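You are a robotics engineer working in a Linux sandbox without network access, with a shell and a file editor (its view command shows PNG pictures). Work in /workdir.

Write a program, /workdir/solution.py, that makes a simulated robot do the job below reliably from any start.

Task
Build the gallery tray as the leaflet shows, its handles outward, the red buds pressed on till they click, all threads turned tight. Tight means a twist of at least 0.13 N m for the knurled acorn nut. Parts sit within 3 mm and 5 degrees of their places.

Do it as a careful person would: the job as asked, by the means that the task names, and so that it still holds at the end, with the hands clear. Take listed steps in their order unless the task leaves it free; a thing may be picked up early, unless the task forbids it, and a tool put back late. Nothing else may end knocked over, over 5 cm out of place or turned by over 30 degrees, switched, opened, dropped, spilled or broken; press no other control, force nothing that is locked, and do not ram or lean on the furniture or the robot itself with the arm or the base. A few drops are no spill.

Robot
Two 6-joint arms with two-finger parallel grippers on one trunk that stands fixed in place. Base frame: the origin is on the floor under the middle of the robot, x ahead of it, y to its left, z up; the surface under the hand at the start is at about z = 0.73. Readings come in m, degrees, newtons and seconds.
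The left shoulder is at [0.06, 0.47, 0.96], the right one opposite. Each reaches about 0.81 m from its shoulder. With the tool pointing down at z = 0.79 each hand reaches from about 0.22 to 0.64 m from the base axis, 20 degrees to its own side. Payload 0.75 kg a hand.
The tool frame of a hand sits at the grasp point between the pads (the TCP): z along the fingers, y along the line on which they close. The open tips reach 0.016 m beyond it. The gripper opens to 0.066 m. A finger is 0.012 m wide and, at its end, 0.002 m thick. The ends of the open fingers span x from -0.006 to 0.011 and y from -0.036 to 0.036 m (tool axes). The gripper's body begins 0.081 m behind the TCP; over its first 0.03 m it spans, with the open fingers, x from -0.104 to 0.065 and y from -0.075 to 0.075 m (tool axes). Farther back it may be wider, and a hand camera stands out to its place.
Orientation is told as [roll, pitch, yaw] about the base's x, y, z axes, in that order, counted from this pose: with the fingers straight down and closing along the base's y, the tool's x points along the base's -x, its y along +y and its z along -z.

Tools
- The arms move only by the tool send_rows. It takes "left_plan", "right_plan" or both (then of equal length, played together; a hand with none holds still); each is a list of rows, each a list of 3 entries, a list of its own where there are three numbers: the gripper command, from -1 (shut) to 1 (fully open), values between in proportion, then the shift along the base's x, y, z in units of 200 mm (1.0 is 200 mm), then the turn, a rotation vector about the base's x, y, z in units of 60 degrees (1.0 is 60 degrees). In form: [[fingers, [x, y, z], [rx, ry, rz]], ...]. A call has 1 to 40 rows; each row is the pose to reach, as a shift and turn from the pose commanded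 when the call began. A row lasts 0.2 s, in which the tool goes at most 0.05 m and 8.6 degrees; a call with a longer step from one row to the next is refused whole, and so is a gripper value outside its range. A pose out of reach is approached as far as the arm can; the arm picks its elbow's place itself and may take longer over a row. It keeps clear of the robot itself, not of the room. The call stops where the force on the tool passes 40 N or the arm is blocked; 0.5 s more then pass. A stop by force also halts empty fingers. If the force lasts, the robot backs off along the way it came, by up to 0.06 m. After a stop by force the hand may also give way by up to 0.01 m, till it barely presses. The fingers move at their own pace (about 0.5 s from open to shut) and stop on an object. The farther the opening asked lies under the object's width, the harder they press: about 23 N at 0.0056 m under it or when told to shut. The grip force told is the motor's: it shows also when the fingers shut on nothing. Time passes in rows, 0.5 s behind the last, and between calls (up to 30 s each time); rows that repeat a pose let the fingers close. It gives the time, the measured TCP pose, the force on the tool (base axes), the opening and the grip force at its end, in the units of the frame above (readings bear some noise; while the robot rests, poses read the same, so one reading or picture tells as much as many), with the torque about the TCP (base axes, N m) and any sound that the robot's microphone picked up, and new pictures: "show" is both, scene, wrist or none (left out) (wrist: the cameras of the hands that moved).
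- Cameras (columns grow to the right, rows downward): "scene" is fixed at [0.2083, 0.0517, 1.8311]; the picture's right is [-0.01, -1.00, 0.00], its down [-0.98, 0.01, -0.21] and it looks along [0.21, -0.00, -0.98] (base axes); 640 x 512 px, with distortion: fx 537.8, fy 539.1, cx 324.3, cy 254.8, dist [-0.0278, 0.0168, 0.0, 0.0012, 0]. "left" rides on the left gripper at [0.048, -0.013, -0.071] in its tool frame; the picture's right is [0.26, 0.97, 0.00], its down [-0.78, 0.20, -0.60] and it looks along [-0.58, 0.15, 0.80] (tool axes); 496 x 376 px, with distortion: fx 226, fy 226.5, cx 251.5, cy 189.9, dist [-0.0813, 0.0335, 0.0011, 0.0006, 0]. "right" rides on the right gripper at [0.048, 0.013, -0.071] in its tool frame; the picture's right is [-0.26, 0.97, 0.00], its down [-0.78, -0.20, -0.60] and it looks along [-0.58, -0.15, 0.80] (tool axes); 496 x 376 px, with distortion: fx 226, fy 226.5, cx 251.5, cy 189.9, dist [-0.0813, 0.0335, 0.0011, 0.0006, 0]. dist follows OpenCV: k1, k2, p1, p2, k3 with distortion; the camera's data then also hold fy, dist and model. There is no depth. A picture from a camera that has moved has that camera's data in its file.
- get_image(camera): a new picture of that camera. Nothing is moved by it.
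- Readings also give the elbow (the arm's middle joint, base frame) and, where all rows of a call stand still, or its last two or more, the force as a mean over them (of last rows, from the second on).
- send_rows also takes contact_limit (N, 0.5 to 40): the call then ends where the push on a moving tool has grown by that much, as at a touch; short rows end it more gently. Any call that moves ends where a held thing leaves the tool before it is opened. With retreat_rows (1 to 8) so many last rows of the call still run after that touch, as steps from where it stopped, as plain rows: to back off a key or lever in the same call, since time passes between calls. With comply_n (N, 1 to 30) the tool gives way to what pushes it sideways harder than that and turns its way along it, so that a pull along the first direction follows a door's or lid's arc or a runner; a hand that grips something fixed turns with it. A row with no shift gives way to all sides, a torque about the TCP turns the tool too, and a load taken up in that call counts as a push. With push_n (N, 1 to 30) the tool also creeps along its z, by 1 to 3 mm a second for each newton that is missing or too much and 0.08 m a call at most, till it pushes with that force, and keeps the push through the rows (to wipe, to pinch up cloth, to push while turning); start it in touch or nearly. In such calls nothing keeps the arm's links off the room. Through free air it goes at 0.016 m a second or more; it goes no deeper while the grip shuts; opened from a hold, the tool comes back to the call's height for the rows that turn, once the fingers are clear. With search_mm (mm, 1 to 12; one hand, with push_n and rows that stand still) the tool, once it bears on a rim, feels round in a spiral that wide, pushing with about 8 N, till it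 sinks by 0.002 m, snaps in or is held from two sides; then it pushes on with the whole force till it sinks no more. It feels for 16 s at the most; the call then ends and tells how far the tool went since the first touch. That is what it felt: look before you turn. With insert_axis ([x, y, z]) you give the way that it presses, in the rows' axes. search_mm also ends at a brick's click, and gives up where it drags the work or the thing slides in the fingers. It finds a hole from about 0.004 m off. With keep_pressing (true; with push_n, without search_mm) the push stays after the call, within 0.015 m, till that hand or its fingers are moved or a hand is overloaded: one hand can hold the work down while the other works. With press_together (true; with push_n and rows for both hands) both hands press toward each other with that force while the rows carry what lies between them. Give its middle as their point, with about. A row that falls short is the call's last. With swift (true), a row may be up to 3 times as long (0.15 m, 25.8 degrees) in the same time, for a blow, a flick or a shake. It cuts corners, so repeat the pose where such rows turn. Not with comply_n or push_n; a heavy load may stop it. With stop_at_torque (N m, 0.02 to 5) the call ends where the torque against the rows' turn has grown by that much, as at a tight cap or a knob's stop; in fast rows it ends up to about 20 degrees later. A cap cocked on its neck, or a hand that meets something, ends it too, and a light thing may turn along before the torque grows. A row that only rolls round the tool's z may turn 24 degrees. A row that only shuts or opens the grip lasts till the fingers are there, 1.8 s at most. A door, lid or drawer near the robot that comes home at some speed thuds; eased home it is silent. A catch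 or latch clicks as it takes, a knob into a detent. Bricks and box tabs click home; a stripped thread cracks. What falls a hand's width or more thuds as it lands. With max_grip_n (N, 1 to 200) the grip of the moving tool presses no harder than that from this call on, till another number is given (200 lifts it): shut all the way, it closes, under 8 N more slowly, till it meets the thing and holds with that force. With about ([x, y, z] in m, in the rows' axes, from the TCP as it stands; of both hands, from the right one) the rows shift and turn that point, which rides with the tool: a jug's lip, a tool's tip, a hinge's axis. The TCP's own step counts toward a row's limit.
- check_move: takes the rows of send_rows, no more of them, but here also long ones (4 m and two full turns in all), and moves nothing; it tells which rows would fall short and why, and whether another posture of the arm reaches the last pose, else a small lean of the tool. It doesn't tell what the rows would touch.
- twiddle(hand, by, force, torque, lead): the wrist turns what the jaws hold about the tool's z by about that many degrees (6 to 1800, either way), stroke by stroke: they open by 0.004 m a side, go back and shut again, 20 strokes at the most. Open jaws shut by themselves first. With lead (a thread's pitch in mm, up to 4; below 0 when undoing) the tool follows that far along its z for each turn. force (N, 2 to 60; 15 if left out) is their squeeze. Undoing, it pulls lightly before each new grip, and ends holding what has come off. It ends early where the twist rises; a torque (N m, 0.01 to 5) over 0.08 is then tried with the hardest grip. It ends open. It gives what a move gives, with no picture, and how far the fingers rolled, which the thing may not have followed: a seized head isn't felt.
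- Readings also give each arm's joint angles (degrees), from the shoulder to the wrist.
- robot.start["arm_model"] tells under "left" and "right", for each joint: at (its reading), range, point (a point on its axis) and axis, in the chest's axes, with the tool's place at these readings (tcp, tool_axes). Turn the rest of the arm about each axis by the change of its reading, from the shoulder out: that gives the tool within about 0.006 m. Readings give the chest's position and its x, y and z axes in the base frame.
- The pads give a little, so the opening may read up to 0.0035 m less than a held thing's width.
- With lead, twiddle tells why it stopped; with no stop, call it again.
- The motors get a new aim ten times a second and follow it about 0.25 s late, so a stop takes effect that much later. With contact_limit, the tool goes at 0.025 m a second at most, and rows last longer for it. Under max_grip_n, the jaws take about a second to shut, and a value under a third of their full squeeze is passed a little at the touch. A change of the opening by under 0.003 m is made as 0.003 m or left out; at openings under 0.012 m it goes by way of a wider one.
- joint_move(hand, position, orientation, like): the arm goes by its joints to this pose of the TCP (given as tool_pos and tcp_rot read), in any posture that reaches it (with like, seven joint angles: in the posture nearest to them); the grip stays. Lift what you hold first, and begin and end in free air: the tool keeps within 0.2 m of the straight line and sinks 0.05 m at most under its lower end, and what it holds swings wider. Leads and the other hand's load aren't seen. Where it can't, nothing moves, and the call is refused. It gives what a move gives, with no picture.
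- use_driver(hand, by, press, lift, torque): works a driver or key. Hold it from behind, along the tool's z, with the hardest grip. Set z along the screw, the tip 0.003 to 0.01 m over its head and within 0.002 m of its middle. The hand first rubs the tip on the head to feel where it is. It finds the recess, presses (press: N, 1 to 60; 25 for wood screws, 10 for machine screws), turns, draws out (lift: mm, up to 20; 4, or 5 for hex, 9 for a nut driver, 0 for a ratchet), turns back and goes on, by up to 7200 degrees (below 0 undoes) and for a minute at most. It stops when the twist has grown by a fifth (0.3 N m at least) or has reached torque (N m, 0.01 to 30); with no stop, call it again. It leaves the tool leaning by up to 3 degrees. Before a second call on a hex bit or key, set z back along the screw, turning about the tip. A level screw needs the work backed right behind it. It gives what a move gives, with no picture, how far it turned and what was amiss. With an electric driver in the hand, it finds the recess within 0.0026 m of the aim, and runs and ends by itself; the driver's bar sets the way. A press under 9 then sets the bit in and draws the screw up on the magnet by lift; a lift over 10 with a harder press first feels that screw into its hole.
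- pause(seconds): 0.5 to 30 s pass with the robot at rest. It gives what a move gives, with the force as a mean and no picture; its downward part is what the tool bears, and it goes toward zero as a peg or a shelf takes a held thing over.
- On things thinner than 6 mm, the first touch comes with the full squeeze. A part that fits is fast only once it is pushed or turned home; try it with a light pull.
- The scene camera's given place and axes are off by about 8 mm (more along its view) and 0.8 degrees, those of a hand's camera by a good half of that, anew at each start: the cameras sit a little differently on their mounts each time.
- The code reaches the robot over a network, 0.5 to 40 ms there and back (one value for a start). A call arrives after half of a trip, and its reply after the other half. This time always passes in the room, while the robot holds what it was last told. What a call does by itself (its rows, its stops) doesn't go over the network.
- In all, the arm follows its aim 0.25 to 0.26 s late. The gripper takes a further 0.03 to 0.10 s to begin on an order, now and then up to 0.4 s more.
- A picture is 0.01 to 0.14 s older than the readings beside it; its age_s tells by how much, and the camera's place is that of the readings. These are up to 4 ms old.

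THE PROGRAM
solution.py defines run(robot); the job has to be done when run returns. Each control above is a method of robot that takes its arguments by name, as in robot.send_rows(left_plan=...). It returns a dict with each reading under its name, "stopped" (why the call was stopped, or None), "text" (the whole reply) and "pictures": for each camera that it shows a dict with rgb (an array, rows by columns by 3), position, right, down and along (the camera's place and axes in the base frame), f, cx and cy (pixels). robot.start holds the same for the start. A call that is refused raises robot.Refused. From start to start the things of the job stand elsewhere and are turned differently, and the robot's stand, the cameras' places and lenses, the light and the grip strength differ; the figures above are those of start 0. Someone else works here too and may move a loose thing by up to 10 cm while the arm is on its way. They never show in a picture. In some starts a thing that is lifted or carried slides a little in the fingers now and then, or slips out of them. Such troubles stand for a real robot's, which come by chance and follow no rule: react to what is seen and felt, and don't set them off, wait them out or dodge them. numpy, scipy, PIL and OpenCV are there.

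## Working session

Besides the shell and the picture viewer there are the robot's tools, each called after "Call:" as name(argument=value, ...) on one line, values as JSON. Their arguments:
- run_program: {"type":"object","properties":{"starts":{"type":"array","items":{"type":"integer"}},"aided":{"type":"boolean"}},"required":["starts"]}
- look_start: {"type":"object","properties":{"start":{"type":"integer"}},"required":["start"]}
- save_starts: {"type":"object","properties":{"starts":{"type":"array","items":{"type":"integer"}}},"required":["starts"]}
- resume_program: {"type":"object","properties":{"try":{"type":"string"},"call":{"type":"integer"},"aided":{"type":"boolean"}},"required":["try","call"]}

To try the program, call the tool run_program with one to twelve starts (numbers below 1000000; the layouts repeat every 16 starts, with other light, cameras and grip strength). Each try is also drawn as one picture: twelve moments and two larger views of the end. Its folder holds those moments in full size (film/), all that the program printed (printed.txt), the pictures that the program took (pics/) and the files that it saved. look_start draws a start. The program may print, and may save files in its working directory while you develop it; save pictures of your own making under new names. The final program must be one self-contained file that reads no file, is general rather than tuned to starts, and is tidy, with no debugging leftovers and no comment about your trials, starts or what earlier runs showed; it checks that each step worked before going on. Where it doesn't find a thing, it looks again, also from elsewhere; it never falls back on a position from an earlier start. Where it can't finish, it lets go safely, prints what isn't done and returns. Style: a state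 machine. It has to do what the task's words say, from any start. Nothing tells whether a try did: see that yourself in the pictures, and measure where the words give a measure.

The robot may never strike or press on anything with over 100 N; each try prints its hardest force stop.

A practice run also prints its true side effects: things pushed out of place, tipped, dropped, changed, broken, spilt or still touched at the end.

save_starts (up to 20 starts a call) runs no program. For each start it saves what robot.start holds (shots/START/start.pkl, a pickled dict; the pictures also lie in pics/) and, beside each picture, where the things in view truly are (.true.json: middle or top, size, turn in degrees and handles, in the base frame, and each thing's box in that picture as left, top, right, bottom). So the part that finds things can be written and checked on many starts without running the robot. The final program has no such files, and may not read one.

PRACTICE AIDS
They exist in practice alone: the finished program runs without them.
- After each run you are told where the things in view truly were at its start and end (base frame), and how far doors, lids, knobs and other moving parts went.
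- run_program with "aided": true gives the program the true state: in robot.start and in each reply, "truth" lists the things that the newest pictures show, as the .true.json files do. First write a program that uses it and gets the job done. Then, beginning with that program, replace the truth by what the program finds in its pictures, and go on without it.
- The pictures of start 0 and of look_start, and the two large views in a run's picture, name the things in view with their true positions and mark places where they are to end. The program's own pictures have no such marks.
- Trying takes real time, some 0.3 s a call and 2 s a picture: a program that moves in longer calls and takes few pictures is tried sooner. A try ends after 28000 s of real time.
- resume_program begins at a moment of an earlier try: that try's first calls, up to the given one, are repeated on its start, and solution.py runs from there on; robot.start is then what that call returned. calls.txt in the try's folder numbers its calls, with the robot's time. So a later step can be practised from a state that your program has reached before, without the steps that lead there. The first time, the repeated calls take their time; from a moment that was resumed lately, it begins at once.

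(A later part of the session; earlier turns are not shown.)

```bash
cd /workdir && wc -l src/*.py && cat src/d_world.py
```

```text
    67 src/a_geom.py
   159 src/b_models.py
   202 src/c_view.py
   393 src/d_world.py
   258 src/e_arm.py
   427 src/f_plan.py
   423 src/g_work.py
   260 src/h_job.py
  2189 total


# ---------------------------------------------------------------- what is where

def doubt(sideways, upward, tilt, yaw):
    """A pose's covariance in the base's axes from spreads in mm and degrees."""
    return np.diag(np.array([sideways * MM, sideways * MM, upward * MM, tilt * DEG, tilt * DEG, yaw * DEG]) ** 2)


def carried(jacobian, lever):
    """The Jacobian of a pose that rides on another at this lever."""
    return np.r_[jacobian[:3] - skew(lever) @ jacobian[3:], jacobian[3:]]


def doubt_about(axes, lever, shifts, turns):
    """The covariance of a pose that may shift (mm) along these axes and turn (degrees) about a point at -lever."""
    J = carried(np.kron(np.eye(2), axes), lever) * np.r_[np.array(shifts) * MM, np.array(turns) * DEG]
    return J @ J.T


class Thing:
    """A rigid thing whose pose is held relative to its parent: the base (None), a hand or the frame."""

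    def __init__(self, world, kind, R, p, covariance, parent=None):
        self.world, self.kind, self.slots = world, kind, world.take_slots(6)
        self.lost, self.failures = False, 0
        self.put(R, p, covariance, parent)

    def put(self, R, p, covariance, parent=None):
        base_R, base_p = parent.pose() if parent else (np.eye(3), np.zeros(3))
        self.parent, self.own_R, self.own_p = parent, base_R.T @ R, (p - base_p) @ base_R
        self.world.covariance[self.slots] = self.world.covariance[:, self.slots] = 0
        self.loosen(covariance)

    def loosen(self, covariance):
        axes = np.kron(np.eye(2), self.parent.R if self.parent else np.eye(3))
        self.world.covariance[np.ix_(self.slots, self.slots)] += axes.T @ covariance @ axes

    def pose(self):
        if not self.parent:
            return self.own_R, self.own_p
        R, p = self.parent.pose()
        return R @ self.own_R, p + R @ self.own_p

    @property
    def R(self):
        return self.pose()[0]

    @property
    def p(self):
        return self.pose()[1]

    @property
    def middle(self):
        R, p = self.pose()
        return p + R[:, 2] * HEIGHT.get(self.kind, 0) / 2

    def model(self):
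        return (self.kind, *self.pose())

    def cloud(self):
        R, p = self.pose()
        return CLOUDS[self.kind] @ R.T + p

    def jacobian(self):
        if self.parent:
            R = self.parent.R
            J = carried(self.parent.jacobian(), R @ self.own_p)
        else:
            R, J = np.eye(3), np.zeros((6, len(self.world.covariance)))
        J[:, self.slots] += np.kron(np.eye(2), R)
        return J

    def correct(self, change):
        self.own_p, self.own_R = self.own_p + change[:3], turn(change[3:]) @ self.own_R


class World:
    """One Kalman filter over the arms' errors, the cameras' mounts and the poses of all things."""

    def __init__(self):
        self.covariance, self.corrected = np.zeros((300, 300)), np.zeros(300)
        self.free_slots = list(range(300))
        self.hands, self.things, self.mat, self.last_seen = [], [], None, {}

    def take_slots(self, count):
        taken, self.free_slots = self.free_slots[:count], self.free_slots[count:]
        return taken

    def add(self, kind, R, p, covariance):
        self.things.append(Thing(self, kind, R, p, covariance))
        return self.things[-1]

    def forget(self, thing):
        if thing.kind in RADIUS or thing.kind == 'handle':
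            if thing in self.things:
                self.things.remove(thing)
                self.free_slots += thing.slots
        thing.lost, self.last_seen[thing.kind] = True, thing.p
        if thing.parent in self.hands:
            thing.put(*thing.pose(), doubt(0, 0, 0, 0))

    def known(self, *kinds):
        return [t for t in self.things if (t.kind in kinds or not kinds) and not t.lost
                and not (t.parent and t.parent.lost)]

    def loose(self, *kinds):
        return [t for t in self.known(*kinds) if not t.parent]

    def inside_mat(self, p):
        """How far points lie within the mat's edges."""
        return (BOARD - abs((p - self.mat.p) @ self.mat.R)[..., :2]).min(-1)

    def floor_at(self, p, margin=0.):
        """The height of the plate, the mat or the table under points; plate and mat count as wider by margin."""
        floor = np.where(self.inside_mat(p) > -margin, MAT_TOP, TABLE_TOP)
        for plate in self.known('plate'):
            if plate.parent not in self.hands:
                own = (p - plate.p) @ plate.R
                height = plate.p[2] + own[..., :2] @ plate.R[2, :2] + 2.2 * MM
                floor = np.where((abs(own[..., :2]) < np.array([.132, .092]) + margin).all(-1), height, floor)
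        return floor

    def rest(self, thing):
        """If the thing stands with all its foot on the mat or on the table, it is level and at that height."""
        R, p = thing.pose()
        inside = self.inside_mat(FEET[thing.kind] @ R.T + p)
        floor = MAT_TOP if inside.min() > 0 else TABLE_TOP if inside.max() < -2 * MM else np.inf
        if abs(p[2] - floor) < 3 * MM and tilt_of(R) < (12 if thing.kind in RADIUS else 3) * DEG:
            information = np.diag([(.3 * MM) ** -2] + [((.6 if thing.kind in RADIUS else .1) * DEG) ** -2] * 2)
            self.measure(thing.jacobian()[2:5], information, information @ [floor - p[2], *np.cross(R[:, 2], UP)[:2]])

    def measure(self, J, information, pull):
        cross = self.covariance @ J.T
        gain = cross @ np.linalg.inv(np.eye(len(J)) + information @ J @ cross)
        self.covariance -= gain @ information @ cross.T
        self.covariance = (self.covariance + self.covariance.T) / 2
        self.correct(gain @ pull)

    def correct(self, change):
        self.corrected += change
        for node in self.hands + [h.camera for h in self.hands] + self.things + [self.mat] * bool(self.mat):
            node.correct(change[node.slots])

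    @contextmanager
    def looking_back(self):
        """Afterwards the hands stand again as they do now, whichever earlier views were entered."""
        now = [(hand, hand.joints, hand.opening) for hand in self.hands]
        try:
            yield
        finally:
            for hand, joints, opening in now:
                hand.stand_at(joints, opening)

    def enter(self, view):
        """Sets the view's hand as it stood when the picture was taken."""
        view.hand.stand_at(view.joints, view.opening)
        view.R, view.eye = view.hand.camera.pose()

    def models(self, view, without=None):
        things = [t for t in self.known() + view.hand.fingers if t is not without]
        return [t.model() for t in things if t.kind not in RADIUS or view.shows(t.middle, -60)]

    def relative(self, view, thing):
        """The Jacobian and the covariance of a thing's pose as the camera sees it."""
        J = thing.jacobian() - carried(view.hand.camera.jacobian(), thing.p - view.eye)
        return J, J @ self.covariance @ J.T + doubt(.03, .03, .02, .02)

    def track(self, view, thing):
        """Measures a known thing in the view; follows it if it was nudged and forgets it if it is gone."""
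        view.R, view.eye = view.hand.camera.pose()
        small, fixed = thing.kind in RADIUS, thing is self.mat or thing in view.hand.fingers
        J, spread = self.relative(view, thing)
        others, reach = self.models(view, thing), .33 if small else .5
        fit = Fit(view, thing.model(), spread, others, reach)
        if not fit.size:
            return fit
        root = thing.parent if thing.kind in ('plate', 'rail') and isinstance(thing.parent, Thing) else thing
        if (fit.share < .6 or fit.strain > 22) and not fixed and not isinstance(root.parent, Thing):
            nudge = doubt(4, 3, 12, 20) if small else doubt(4, 4, 5, 3) if root.parent else doubt(6, .5, .4, 3)
            second = Fit(view, thing.model(), spread + nudge, others, reach)
            if second.share > max(.6, fit.share + (.12 if fit.strain < 22 else -.05)) and second.size > 8:
                root.loosen(nudge)
                fit = second
            fit.present = max(fit.present, second.present if second.share > .45 else 0)
        fit.taken = fit.share > .5 and fit.strain < 40
        if fit.taken:
            self.measure(J, fit.information, fit.pull)
        elif not fixed and not root.parent and (fit.present < .25 and fit.size > 10 if small else
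                                                fit.share < .25 and fit.bare > .55 and fit.size > 70):
            self.forget(root)
        return fit

    def observe(self, view):
        """Takes in all that a view shows; returns the fit of each thing in it."""
        self.enter(view)
        order = ['finger+', 'finger-', 'mat', 'plate', 'rail', 'frame', 'handle']
        things = sorted(view.hand.fingers + [self.mat] + self.known(),
                        key=lambda t: (t.parent is view.hand and t.kind in COUNT, (order + [t.kind]).index(t.kind)))
        fits = {t: self.track(view, t) for t in things
                if (t.kind not in RADIUS or view.shows(t.middle, -10)) and not (t.lost or t.parent and t.parent.lost)}
        self.enter(view)
        for thing in self.loose(*RADIUS):
            if thing in fits and fits[thing].size and fits[thing].share < .85 and norm(thing.p - view.eye) < .26:
                self.reconsider(view, thing)
        for kind in RADIUS:
            self.spot(view, kind)
        for thing in self.loose(*FEET):
            self.rest(thing)
        return {t: fit for t, fit in fits.items() if fit.size}

    def resting_poses(self, kind, eye, ray):
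        """The poses, with their doubts, in which a small part whose middle lies on this ray may rest."""
        def at_height(z):
            return eye + ray * (z - eye[2]) / ray[2]

        floors = {round(float(self.floor_at(at_height(MAT_TOP + z * MM), margin * MM)), 3)
                  for z, margin in ((8, -10), (8, 10), (32, -5))}
        spread = doubt(3, 1.5 * len(floors), 5 * len(floors), 12)
        axes = [UP] + [np.sin(tilt * DEG) * level(angle * DEG) + np.cos(tilt * DEG) * UP
                       for tilt in RESTING_TILTS[kind]
                       for angle in range(0, 180 if tilt == 90 and kind in ('baluster', 'rosette') else 360, 30)]
        for axis in axes:
            R = swing(UP, axis)
            rise = -((CLOUDS[kind] - UP * HEIGHT[kind] / 2) @ R[2]).min()
            for floor in floors:
                yield R, at_height(floor + rise) - axis * HEIGHT[kind] / 2, spread

    def guess(self, view, kind, pixel, others, rival=None):
        """The best pose of a small part near this pixel, with its doubt; None if none fits or beats the rival."""
        ray = view.rays(pixel)[0]
        distance = (MAT_TOP + 8 * MM - view.eye[2]) / min(ray[2], -1e-3)
        if not .05 < distance < .36 or self.inside_mat(view.eye + ray * distance) < -.14:
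            return None
        half = int(view.focal[0] / 2 * .017 / distance / (ray @ view.R[:, 2]) ** 1.5) + 2
        slide = half // 2
        cells = np.round((pixel - .5) / 2).astype(int) + np.stack(np.meshgrid(*[np.arange(-half - slide,
                                                                                         half + slide + 1)] * 2), -1)
        held = np.clip(cells, 0, view.size // 2 - 1)
        rays = view.rays(cells * 2 + .5).reshape(*cells.shape[:2], 3)
        chances = view.chances[:, held[..., 1], held[..., 0]]
        small = [m for m in others if m[0] in RADIUS]
        hidden = (cells != held).any(-1) | (cast(small, view.eye, rays.reshape(-1, 3))[2] >= 0).reshape(cells.shape[:2])
        classes, own = CLASSES[kind] + [HOLE], chances[CLASSES[kind]].sum(0)
        gains = np.stack([np.where(hidden, -.3, np.log((chances[c] + .15 * own + .7 * chances[FINGER] + .03)
                                                       / (1.03 - own - .5 * chances[HOLE]))) for c in classes], -1)

        def painted(R, p, window):
            met = cast([(kind, R, p)], view.eye, window.reshape(-1, 3))[1].reshape(window.shape[:2])
            return (met[..., None] == classes).astype('f4')

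        ranked = []
        for R, p, spread in self.resting_poses(kind, view.eye, ray):
            scores = cv2.matchTemplate(gains.astype('f4'), painted(R, p, rays[slide:-slide, slide:-slide]),
                                       cv2.TM_CCORR)
            row, column = np.unravel_index(scores.argmax(), scores.shape)
            before, after = rays[half + slide, half + slide], rays[half + row, half + column]
            drop = p[2] + R[2, 2] * HEIGHT[kind] / 2 - view.eye[2]
            ranked.append((scores.max(), R, p + drop * (after / after[2] - before / before[2]), spread))
        ranked.sort(key=lambda entry: -entry[0])
        best, result = (painted(*rival, rays) * gains).sum() * 1.04 if rival else 0, None
        for _, R, p, spread in ranked[:3]:
            fit = Fit(view, (kind, R, p), spread, others)
            score = (painted(fit.R, fit.p, rays) * gains).sum() - fit.strain * 2
            if fit.share > .6 and fit.size > 9 and score > max(best, 0):
                best, result = score, (fit.R, fit.p, spread)
        return result

    def reconsider(self, view, thing):
        better = self.guess(view, thing.kind, view.project(thing.middle), self.models(view, thing), thing.pose())
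        if better:
            thing.put(*better)
            self.track(view, thing)

    def spot(self, view, kind):
        """Adds the small parts of this kind that the view shows and no known thing explains."""
        mask = np.isin(view.labels, CLASSES[kind])
        mask |= (view.labels == HOLE) & (cv2.dilate(mask.astype('u1'), np.ones((7, 7))) > 0)
        for _ in range(8):
            if len(rows) < 20:
                return
            explaining = [t.model() for t in self.known('handle', *RADIUS)]
            mask[rows, columns] = cast(explaining, view.eye, view.rays(np.c_[columns, rows] * 2 + .5))[2] < 0
            depth = cv2.GaussianBlur(cv2.distanceTransform(np.pad(mask, 1).astype('u1'), cv2.DIST_L2, 3), (0, 0), 1.5)
            if depth.max() < 1.6:
                return
            row, column = np.array(np.unravel_index(depth.argmax(), depth.shape)) - 1
            found = self.guess(view, kind, np.array([column, row]) * 2 + .5, self.models(view))
            if found and len(self.free_slots) > 30:
                middle = found[1] + found[0][:, 2] * HEIGHT[kind] / 2
                for old in self.loose(*RADIUS):
                    if norm(old.middle - middle) < 12 * MM:
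                        self.forget(old)
                self.track(view, self.add(kind, *found))
            rows, columns = np.ogrid[:mask.shape[0], :mask.shape[1]]
            mask &= np.hypot(rows - row, columns - column) > 1.5 * depth.max() + 1

    def plan_view(self, views, layers, step):
        """For each (class, height) a map from above, over all views: 1 where it shows, -1 where it doesn't."""
        x, y = np.meshgrid(np.arange(.05, .9, step), np.arange(-.75, .85, step), indexing='ij')
        maps = []
        for wanted, height in layers:
            points, total, weight = np.stack([x, y, np.full(x.shape, height)], -1), 0, .15
            for view in views:
                self.enter(view)
                cells = ((view.project(points) - .5) / 2).astype('f4')
                against = view.chances[OTHER] + (wanted != MAT) * view.chances[MAT]
                near = view.shows(points) * np.minimum(.3 / np.linalg.norm(points - view.eye, axis=-1), 1) ** 4
                pro, contra = (cv2.remap(m, cells, None, cv2.INTER_LINEAR) for m in (view.chances[wanted], against))
                total, weight = total + near * (pro - contra), weight + near * (pro + contra)
            maps.append(total / weight)
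        return np.dstack(maps).astype('f4'), np.array([x[0, 0], y[0, 0]])

    def match(self, kind, views, layers, floor, step, yaws):
        """The level pose at which a large part fits the views best, and the share of it that they confirm."""
        evidence, corner = self.plan_view(views, [(c, floor + z) for c, z in layers], step)
        for thing in self.known(kind):
            for x, y in (thing.cloud()[:, :2] - corner) / step:
                cv2.circle(evidence, (int(y), int(x)), 2, (0,) * 4, -1)
        half = int(np.linalg.norm(CLOUDS[kind][:, :2], axis=1).max() / step) + 1
        x, y = np.mgrid[-half:half + 1, -half:half + 1] * step
        rays = unit(np.c_[x.ravel(), y.ravel(), np.full(x.size, -3.)])
        met = cast([(kind, np.eye(3), np.zeros(3))], 3 * UP, rays)[1].reshape(x.shape)
        stencil = (met[..., None] == [c for c, _ in layers]).astype('f4')
        evidence, best = np.pad(evidence, ((half, half), (half, half), (0, 0))), (-1,)
        for yaw in yaws:
            turned = cv2.warpAffine(stencil, cv2.getRotationMatrix2D((half, half), yaw, 1), x.shape)
            scores = cv2.matchTemplate(evidence, turned.reshape(stencil.shape), cv2.TM_CCORR) / stencil.sum()
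            if scores.max() > best[0]:
                best = scores.max(), rot_z(yaw * DEG), np.r_[
                    corner + step * np.array(np.unravel_index(scores.argmax(), scores.shape)), floor]
        return best

    def calibrate(self, views):
        """Finds the mat and the large parts in the first views and, by them, the errors of arms and cameras."""
        score, R, p = self.match('mat', views, [(MAT, 0)], MAT_TOP, 8 * MM, range(0, 180, 3))
        if score < .25:
            return False
        self.mat = Thing(self, 'mat', R, p, doubt(20, .1, .03, 2))
        start = self.covariance.copy()
        lasting = [slot for hand in self.hands for slot in hand.slots[:9] + hand.camera.slots]
        for round_ in range(6):
            if round_ >= 3:
                self.locate_missing(views)
            self.covariance = start.copy()
            for thing in self.things:
                thing.loosen(doubt(6, 4, 2.5, 2))
            drift = np.linalg.solve(start[np.ix_(lasting, lasting)], self.corrected[lasting])
            for view in views:
                self.enter(view)
                for thing in view.hand.fingers + [self.mat] + self.known():
                    self.track(view, thing)
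            self.correct(-self.covariance[:, lasting] @ drift)
        return True

    def locate_missing(self, views):
        for kind in ('plate', 'rail', 'frame', 'handle'):
            while sum(t.kind == kind and not t.lost for t in self.things) < COUNT[kind] and self.locate(kind, views):
                pass

    def locate(self, kind, views):
        """Looks in the views for a large part that isn't known; returns whether it found one."""
        layers = {'frame': [(FRAME_TOP, 22 * MM)], 'plate': [(FLOOR, 2.5 * MM)], 'rail': [(RAIL_TOP, 12 * MM)],
                  'handle': [(HANDLE_TOP, 8 * MM), (LOOP, 23 * MM)]}[kind]
        yaws = range(0, 360, 8) if kind == 'handle' else range(0, 180, 4)
        old = next((t for t in self.things if t.kind == kind and t.lost), None)
        load = [t for t in self.things if t.kind == 'plate' and old and t.parent is old]
        if load:
            score, R, p = self.match('plate', views, [(FLOOR, 24 * MM)], MAT_TOP, 3 * MM, yaws)
            R = R if R[:, 0] @ old.R[:, 0] > 0 else rot_z(np.pi) @ R
        else:
            floors = [MAT_TOP] + [MAT_TOP + .025, MAT_TOP + .05, MAT_TOP + .075] * bool(old)
            score, R, p = max((self.match(kind, views, layers, floor, 3 * MM, yaws) for floor in floors),
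                              key=lambda found: found[0])
        if score < .2:
            return False
        spread = doubt(6, 8, 5, 3) if old else doubt(4, 4, 4 if kind == 'handle' else 2.5, 3)
        thing = old or self.add(kind, R, p, spread)
        for _ in range(2):
            thing.put(R, p, spread)
            fits = []
            for view in sorted(views, key=lambda v: norm(v.eye - p)):
                self.enter(view)
                thing.lost = False
                fits += [self.track(view, t) for t in load + [thing]]
                if thing not in self.things:
                    return False
            R, p = thing.pose()
        thing.lost = False
        if sum(f.size * f.share for f in fits) < max(.5 * sum(f.size for f in fits), 40):
            self.forget(thing)
        return not thing.lost
```

```bash
cd /workdir && cat src/e_arm.py
```

```text
# ---------------------------------------------------------------- the arms

LINKS = np.array([[0, 0, 0], [.0595, 0, .3], [0, 0, .2], [0, 0, .1], [0, 0, .1048], [0, 0, .095]])
LOWEST = np.array([-170, -95, 32, -120, 12, -168]) * DEG
HIGHEST = np.array([170, 67, 165, 120, 120, 168]) * DEG
DOWN = np.diag([-1., 1., -1.])
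WIDE_OPEN = .066


class Setback(Exception):
    """A step didn't work out; the state machine goes on from what it then sees."""


class Stuck(Exception):
    """The job can't be finished."""


def camera_pose(picture):
    left, _, right = np.linalg.svd(np.c_[picture['right'], picture['down'], picture['along']])
    return left @ right, np.array(picture['position'])


class Hand:
    """An arm with its gripper and camera. Poses are true ones: the joints' readings plus the learnt errors."""

    def __init__(self, robot, world, side):
        self.robot, self.world, self.side, self.sign = robot, world, side, -1 if side == 'left' else 1
        self.shoulder = np.array([.06, -self.sign * .47, .96])
        self.slots, self.errors = world.take_slots(15), np.zeros(15)
        self.lost, self.grip, self.fingers = False, 1., []
        self.held, self.hold, self.caught, self.unladen = None, 0., False, np.zeros(6)
        self.read(robot.start)
        self.aim, self.sag, self.last_look = self.chain(self.joints)[:2], np.zeros(6), self.joints
        self.wander = np.array([.6 * MM] * 3 + [.2 * DEG] * 3) ** 2
        world.covariance[self.slots, self.slots] = np.r_[(np.array([1.5, .4, .55, 2.8, 1.8, 2.6]) * DEG) ** 2,
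                                                         (np.array([6, 2.5, 2]) * MM) ** 2, self.wander]
        self.joints = self.inverse(DOWN, np.array([.52, -self.sign * .3, .8]))
        world.measure(self.jacobian()[:3], np.diag((np.array([1.5, 2.5, 1.5]) * MM) ** -2), np.zeros(3))
        self.read(robot.start)
        self.camera = Thing(world, 'camera', *camera_pose(robot.start['pictures'][side]), doubt(4, 4, .4, .4), self)
        self.mount = self.camera.own_R, self.camera.own_p
        self.fingers = [Thing(world, 'finger' + end, *self.pose(), np.zeros((6, 6)), self) for end in '+-']
        world.hands.append(self)
        self.read(robot.start)

    def chain(self, joints):
        """The tool's axes and place by the readings alone, and each joint's axis and place."""
        R, p, axes, places = np.eye(3), self.shoulder, [], []
        for angle, axis, link in zip(joints, 'zyyzyz', LINKS):
            axes.append(R[:, 2] * self.sign if axis == 'z' else R[:, 1])
            places.append(p)
            R = R @ (rot_z(self.sign * angle) if axis == 'z' else rot_y(angle))
            p = p + R @ link
        return R, p, np.array(axes), np.array(places)

    def inverse(self, R, p):
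        """The joints' angles for one pose or a stack of them."""
        x, y, z = np.moveaxis(p - (LINKS[4, 2] + LINKS[5, 2]) * R[..., 2] - self.shoulder, -1, 0)
        far, upper, fore = np.sqrt(x * x + y * y + z * z), norm(LINKS[1]), LINKS[2, 2] + LINKS[3, 2]
        swivel, lean = np.arctan2(y, x), np.arctan2(np.hypot(x, y), z)
        first = lean - np.arccos(np.minimum((upper ** 2 + far ** 2 - fore ** 2) / (2 * upper * far), 1))
        second = lean + np.arccos(np.minimum((fore ** 2 + far ** 2 - upper ** 2) / (2 * fore * far), 1))
        first = first - np.arctan2(LINKS[1, 0], LINKS[1, 2])
        along = np.stack([np.sin(second) * np.cos(swivel), np.sin(second) * np.sin(swivel), np.cos(second)], -1)
        across = np.stack([-np.sin(swivel), np.cos(swivel), 0 * swivel], -1)
        W = np.stack([np.cross(across, along), across, along], -2) @ R
        return np.stack([self.sign * swivel, first, second - first, self.sign * np.arctan2(W[..., 1, 2], W[..., 0, 2]),
                         np.arccos(np.clip(W[..., 2, 2], -1, 1)), self.sign * np.arctan2(W[..., 2, 1], -W[..., 2, 0])], -1)

    def solve(self, R, p, near=None):
        """The readings at which the tool truly has this pose."""
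        joints = self.inverse(turn(-self.errors[12:]) @ R, p - self.errors[6:9] - self.errors[9:12]) - self.errors[:6]
        middle = 0 if near is None else near[5]
        joints[..., 5] = (joints[..., 5] - middle + np.pi) % (2 * np.pi) - np.pi + middle
        return joints

    def effort(self, R, p, start=None):
        """The cost of poses: for joints near their limits and for the way from start; infinite out of reach."""
        joints = self.solve(R, p)
        ease = np.minimum(joints - LOWEST, HIGHEST - joints).min(-1)
        way = 0 if start is None else .12 * abs(joints - start).max(-1)
        return np.where(ease > 0, .5 * np.maximum(1 - ease / (14 * DEG), 0) + way, np.inf)

    def pose(self):
        R, p = self.chain(self.joints + self.errors[:6])[:2]
        return turn(self.errors[12:]) @ R, p + self.errors[6:9] + self.errors[9:12]

    @property
    def R(self):
        return self.pose()[0]

    @property
    def p(self):
        return self.pose()[1]

    def jacobian(self):
        _, p, axes, places = self.chain(self.joints + self.errors[:6])
        J = np.zeros((6, len(self.world.covariance)))
        J[:, self.slots] = np.c_[np.r_[np.cross(axes, p - places).T, axes.T], np.eye(6)[:, :3], np.eye(6)]
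        return J

    def correct(self, change):
        self.errors += change

    def forget_posture(self, kept):
        """Lets the part of the error that goes with posture and load fade."""
        slots, covariance = self.slots[9:], self.world.covariance
        self.errors[9:] *= kept
        covariance[slots] *= kept
        covariance[:, slots] *= kept
        covariance[slots, slots] += (1 - kept ** 2) * self.wander

    def stand_at(self, joints, opening):
        moved = norm((joints - self.last_look) * [1, 1, 1, .6, .6, .25])
        self.forget_posture(np.exp(-(moved / .45) ** 2 - moved / 2))
        self.last_look = joints
        self.set_readings(joints, opening)

    def set_readings(self, joints, opening):
        self.joints, self.opening = joints, opening
        for finger_, end in zip(self.fingers, (1, -1)):
            finger_.own_p = np.array([0, end * opening / 2, 0])

    def read(self, reply):
        name = self.side + '_'
        R = Rotation.from_euler('xyz', reply[name + 'tcp_rot'], degrees=True).as_matrix() @ DOWN
        self.set_readings(np.delete(reply[name + 'joint angles'], 2) * DEG, reply[name + 'opening'])
        self.sharpen(R, np.array(reply[name + 'tool_pos']))
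        self.twist = -(reply[name + 'wrist_torque'] @ R[:, 2])

    def read_camera(self, picture):
        R, p = camera_pose(picture)
        R = R @ self.mount[0].T
        self.sharpen(R, p - R @ self.mount[1])

    def sharpen(self, R, p):
        """Refines the joints' angles by the tool's pose, which is told more finely."""
        rough_R, rough_p, axes, places = self.chain(self.joints)
        J = np.r_[np.cross(axes, rough_p - places).T / (.1 * MM), axes.T / (.06 * DEG), np.eye(6) / (.08 * DEG)]
        miss = np.r_[(p - rough_p) / (.1 * MM), turn_of(R @ rough_R.T) / (.06 * DEG), [0] * 6]
        self.joints = self.joints + np.linalg.lstsq(J, miss, rcond=None)[0]

    def send(self, rows, aim, **options):
        try:
            reply = self.robot.send_rows(**{self.side + '_plan': rows}, **options)
        except self.robot.Refused as refusal:
            raise Setback(f'a move was refused: {refusal}')
        self.read(reply)
        self.aim = aim
        if reply['stopped']:
            self.aim, self.sag = self.chain(self.joints)[:2], np.zeros(6)
            if 'stop_at_torque' not in options or 'left the tool' in reply['stopped']:
                raise Setback(reply['stopped'])
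        return reply

    def begin(self, R, p):
        """A first move, by the joints, after which the commanded pose is known."""
        angles = Rotation.from_matrix(R @ DOWN).as_euler('xyz', degrees=True)
        posture = np.insert(self.inverse(R, p) / DEG, 2, 0)
        try:
            self.read(self.robot.joint_move(hand=self.side, position=p.tolist(), orientation=angles.tolist(),
                                            like=posture.tolist()))
            self.aim = R, p
        except self.robot.Refused as refusal:
            print(f'The {self.side} arm starts from where it is: {refusal}')

    def follow(self, path, touching):
        """Plays a path of joint readings, each joint led by the play that its friction leaves it."""
        out = np.hypot(*(self.chain(path[-1])[1] - self.shoulder)[:2])
        play = np.array([.31, max(1.85 * out - .26, .25), .36, .25, .05, .35]) * DEG
        lead = self.inverse(*self.aim) + self.sag - self.joints
        lead = np.clip(((lead + np.pi) % (2 * np.pi) - np.pi) / play, -1, 1)
        aims, last = [], len(path) - 1
        for index in range(last):
            ahead = path[min(index + 3, last)] - path[max(min(index, last - 3), 0)]
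            lead = np.where(abs(ahead) > np.array([.04, .04, .05, .08, .06, .1]) * DEG, np.sign(ahead), lead / 2)
            aims.append(path[index + 1] - self.sag + lead * play)
        poses, told = [self.chain(joints)[:2] for joints in aims], ''
        while poses:
            (R0, p0), rows = self.aim, []
            while poses and len(rows) < 40 and (not rows or norm(rows[-1][2]) < 2.7):
                R, p = poses.pop(0)
                rows.append([self.grip, ((p - p0) / .2).tolist(), (turn_of(R @ R0.T) / (60 * DEG)).tolist()])
            told += self.send(rows, (R, p))['text']
        if not touching:
            lag = self.joints - aims[-1]
            gain = 1 if abs(path[-1] - path[0]).max() > 2 * DEG else .6
            self.sag = np.where(abs(lead) == 1, self.sag + gain * (lag + lead * play - self.sag),
                                np.clip(self.sag, lag - 1.2 * play, lag + 1.2 * play))
        return told

    def leg(self, start, R, p, pace, straight=True):
        """The joint readings, row by row, from start to a pose; pace is in m a row."""
        goal = self.solve(R, p, start if straight and norm(turn_of(self.chain(start)[0] @ R.T)) < .3 else None)
        if min((goal - LOWEST).min(), (HIGHEST - goal).min()) < -9 * DEG:
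            raise Setback('a pose is out of reach')
        first, last = self.chain(start)[1], self.chain(goal)[1]

        def between(part):
            joints = start + (goal - start) * part
            turned, curved = self.chain(joints)[:2]
            direct = first + (last - first) * part
            place = direct if straight else np.r_[curved[:2], direct[2]]
            found = self.inverse(turned, place)
            found[5] += 2 * np.pi * np.round((joints[5] - found[5]) / (2 * np.pi))
            return found if found[4] > 6 * DEG and abs(found - joints).max() < .5 else joints

        probes = [self.chain(between(part))[:2] for part in np.linspace(0, 1, 9)]
        length = 8 * max(norm(b[1] - a[1]) for a, b in zip(probes, probes[1:]))
        angle = 8 * max(norm(turn_of(b[0] @ a[0].T)) for a, b in zip(probes, probes[1:]))
        rows = max(length / pace, angle / (min(pace / .03, 1) ** .5 * 7 * DEG))
        if rows < 1 and length < 6 * MM:
            return [between(.7), goal]
        count = int(np.ceil(rows)) + 2
        speeds = np.minimum(np.minimum(np.arange(1, count + 1) / 1.6, np.arange(count, 0, -1) ** 1.5 / 4), 1)
        return [between(part) for part in np.cumsum(speeds) / speeds.sum()]

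    def go(self, *legs, touching=False):
        """Runs through legs (R, p, pace[, straight]); returns what the robot told."""
        path = [self.joints]
        for leg in legs:
            path += self.leg(path[-1], *leg)
        return self.follow(np.array(path), touching)

    def settle(self, R, p, tolerance, tries=3):
        for _ in range(tries):
            if norm((p - self.p) * [1, 1, .5]) < tolerance and norm(turn_of(R @ self.R.T)) < tolerance / .06:
                return
            self.go((R, p, .02))

    def relax(self):
        """Takes back the push on whatever the tool is touching."""
        self.follow(np.array([self.joints] * 2), True)

    def wiggle(self, R, p, radius, yaw=0.):
        """Feels round a pose in a growing spiral, turning to and fro by up to yaw."""
        path = [self.joints]
        for row in range(1, 25):
            part, angle = min(row / 18, 1), row * 2 * np.pi / 9
            path.append(self.solve(rot_z(yaw * part * np.sin(.6 * angle)) @ R, p + radius * part * level(angle), path[0]))
        self.follow(np.array(path + [self.solve(R, p, path[0])] * 2), True)

    def set_grip(self, width):
        """Opens to this width, or shuts with None, in the rows that follow."""
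        self.grip = -1. if width is None else float(np.clip(2 * width / WIDE_OPEN - 1, -1, 1))

    def work_fingers(self, width):
        self.set_grip(width)
        self.send([[self.grip, [0, 0, 0], [0, 0, 0]]], self.aim)

    def roll(self, angle, step=23.8 * DEG, **options):
        """Turns the tool about its own axis: clockwise, seen from behind, for an angle above 0."""
        R, p = self.aim
        angles = np.linspace(0, angle, int(np.ceil(abs(angle) / step)) + 1)[1:]
        rows = [[self.grip, [0, 0, 0], (R[:, 2] * a / (60 * DEG)).tolist()] for a in angles]
        return self.send(rows, (R @ rot_z(angle), p), **options)
```

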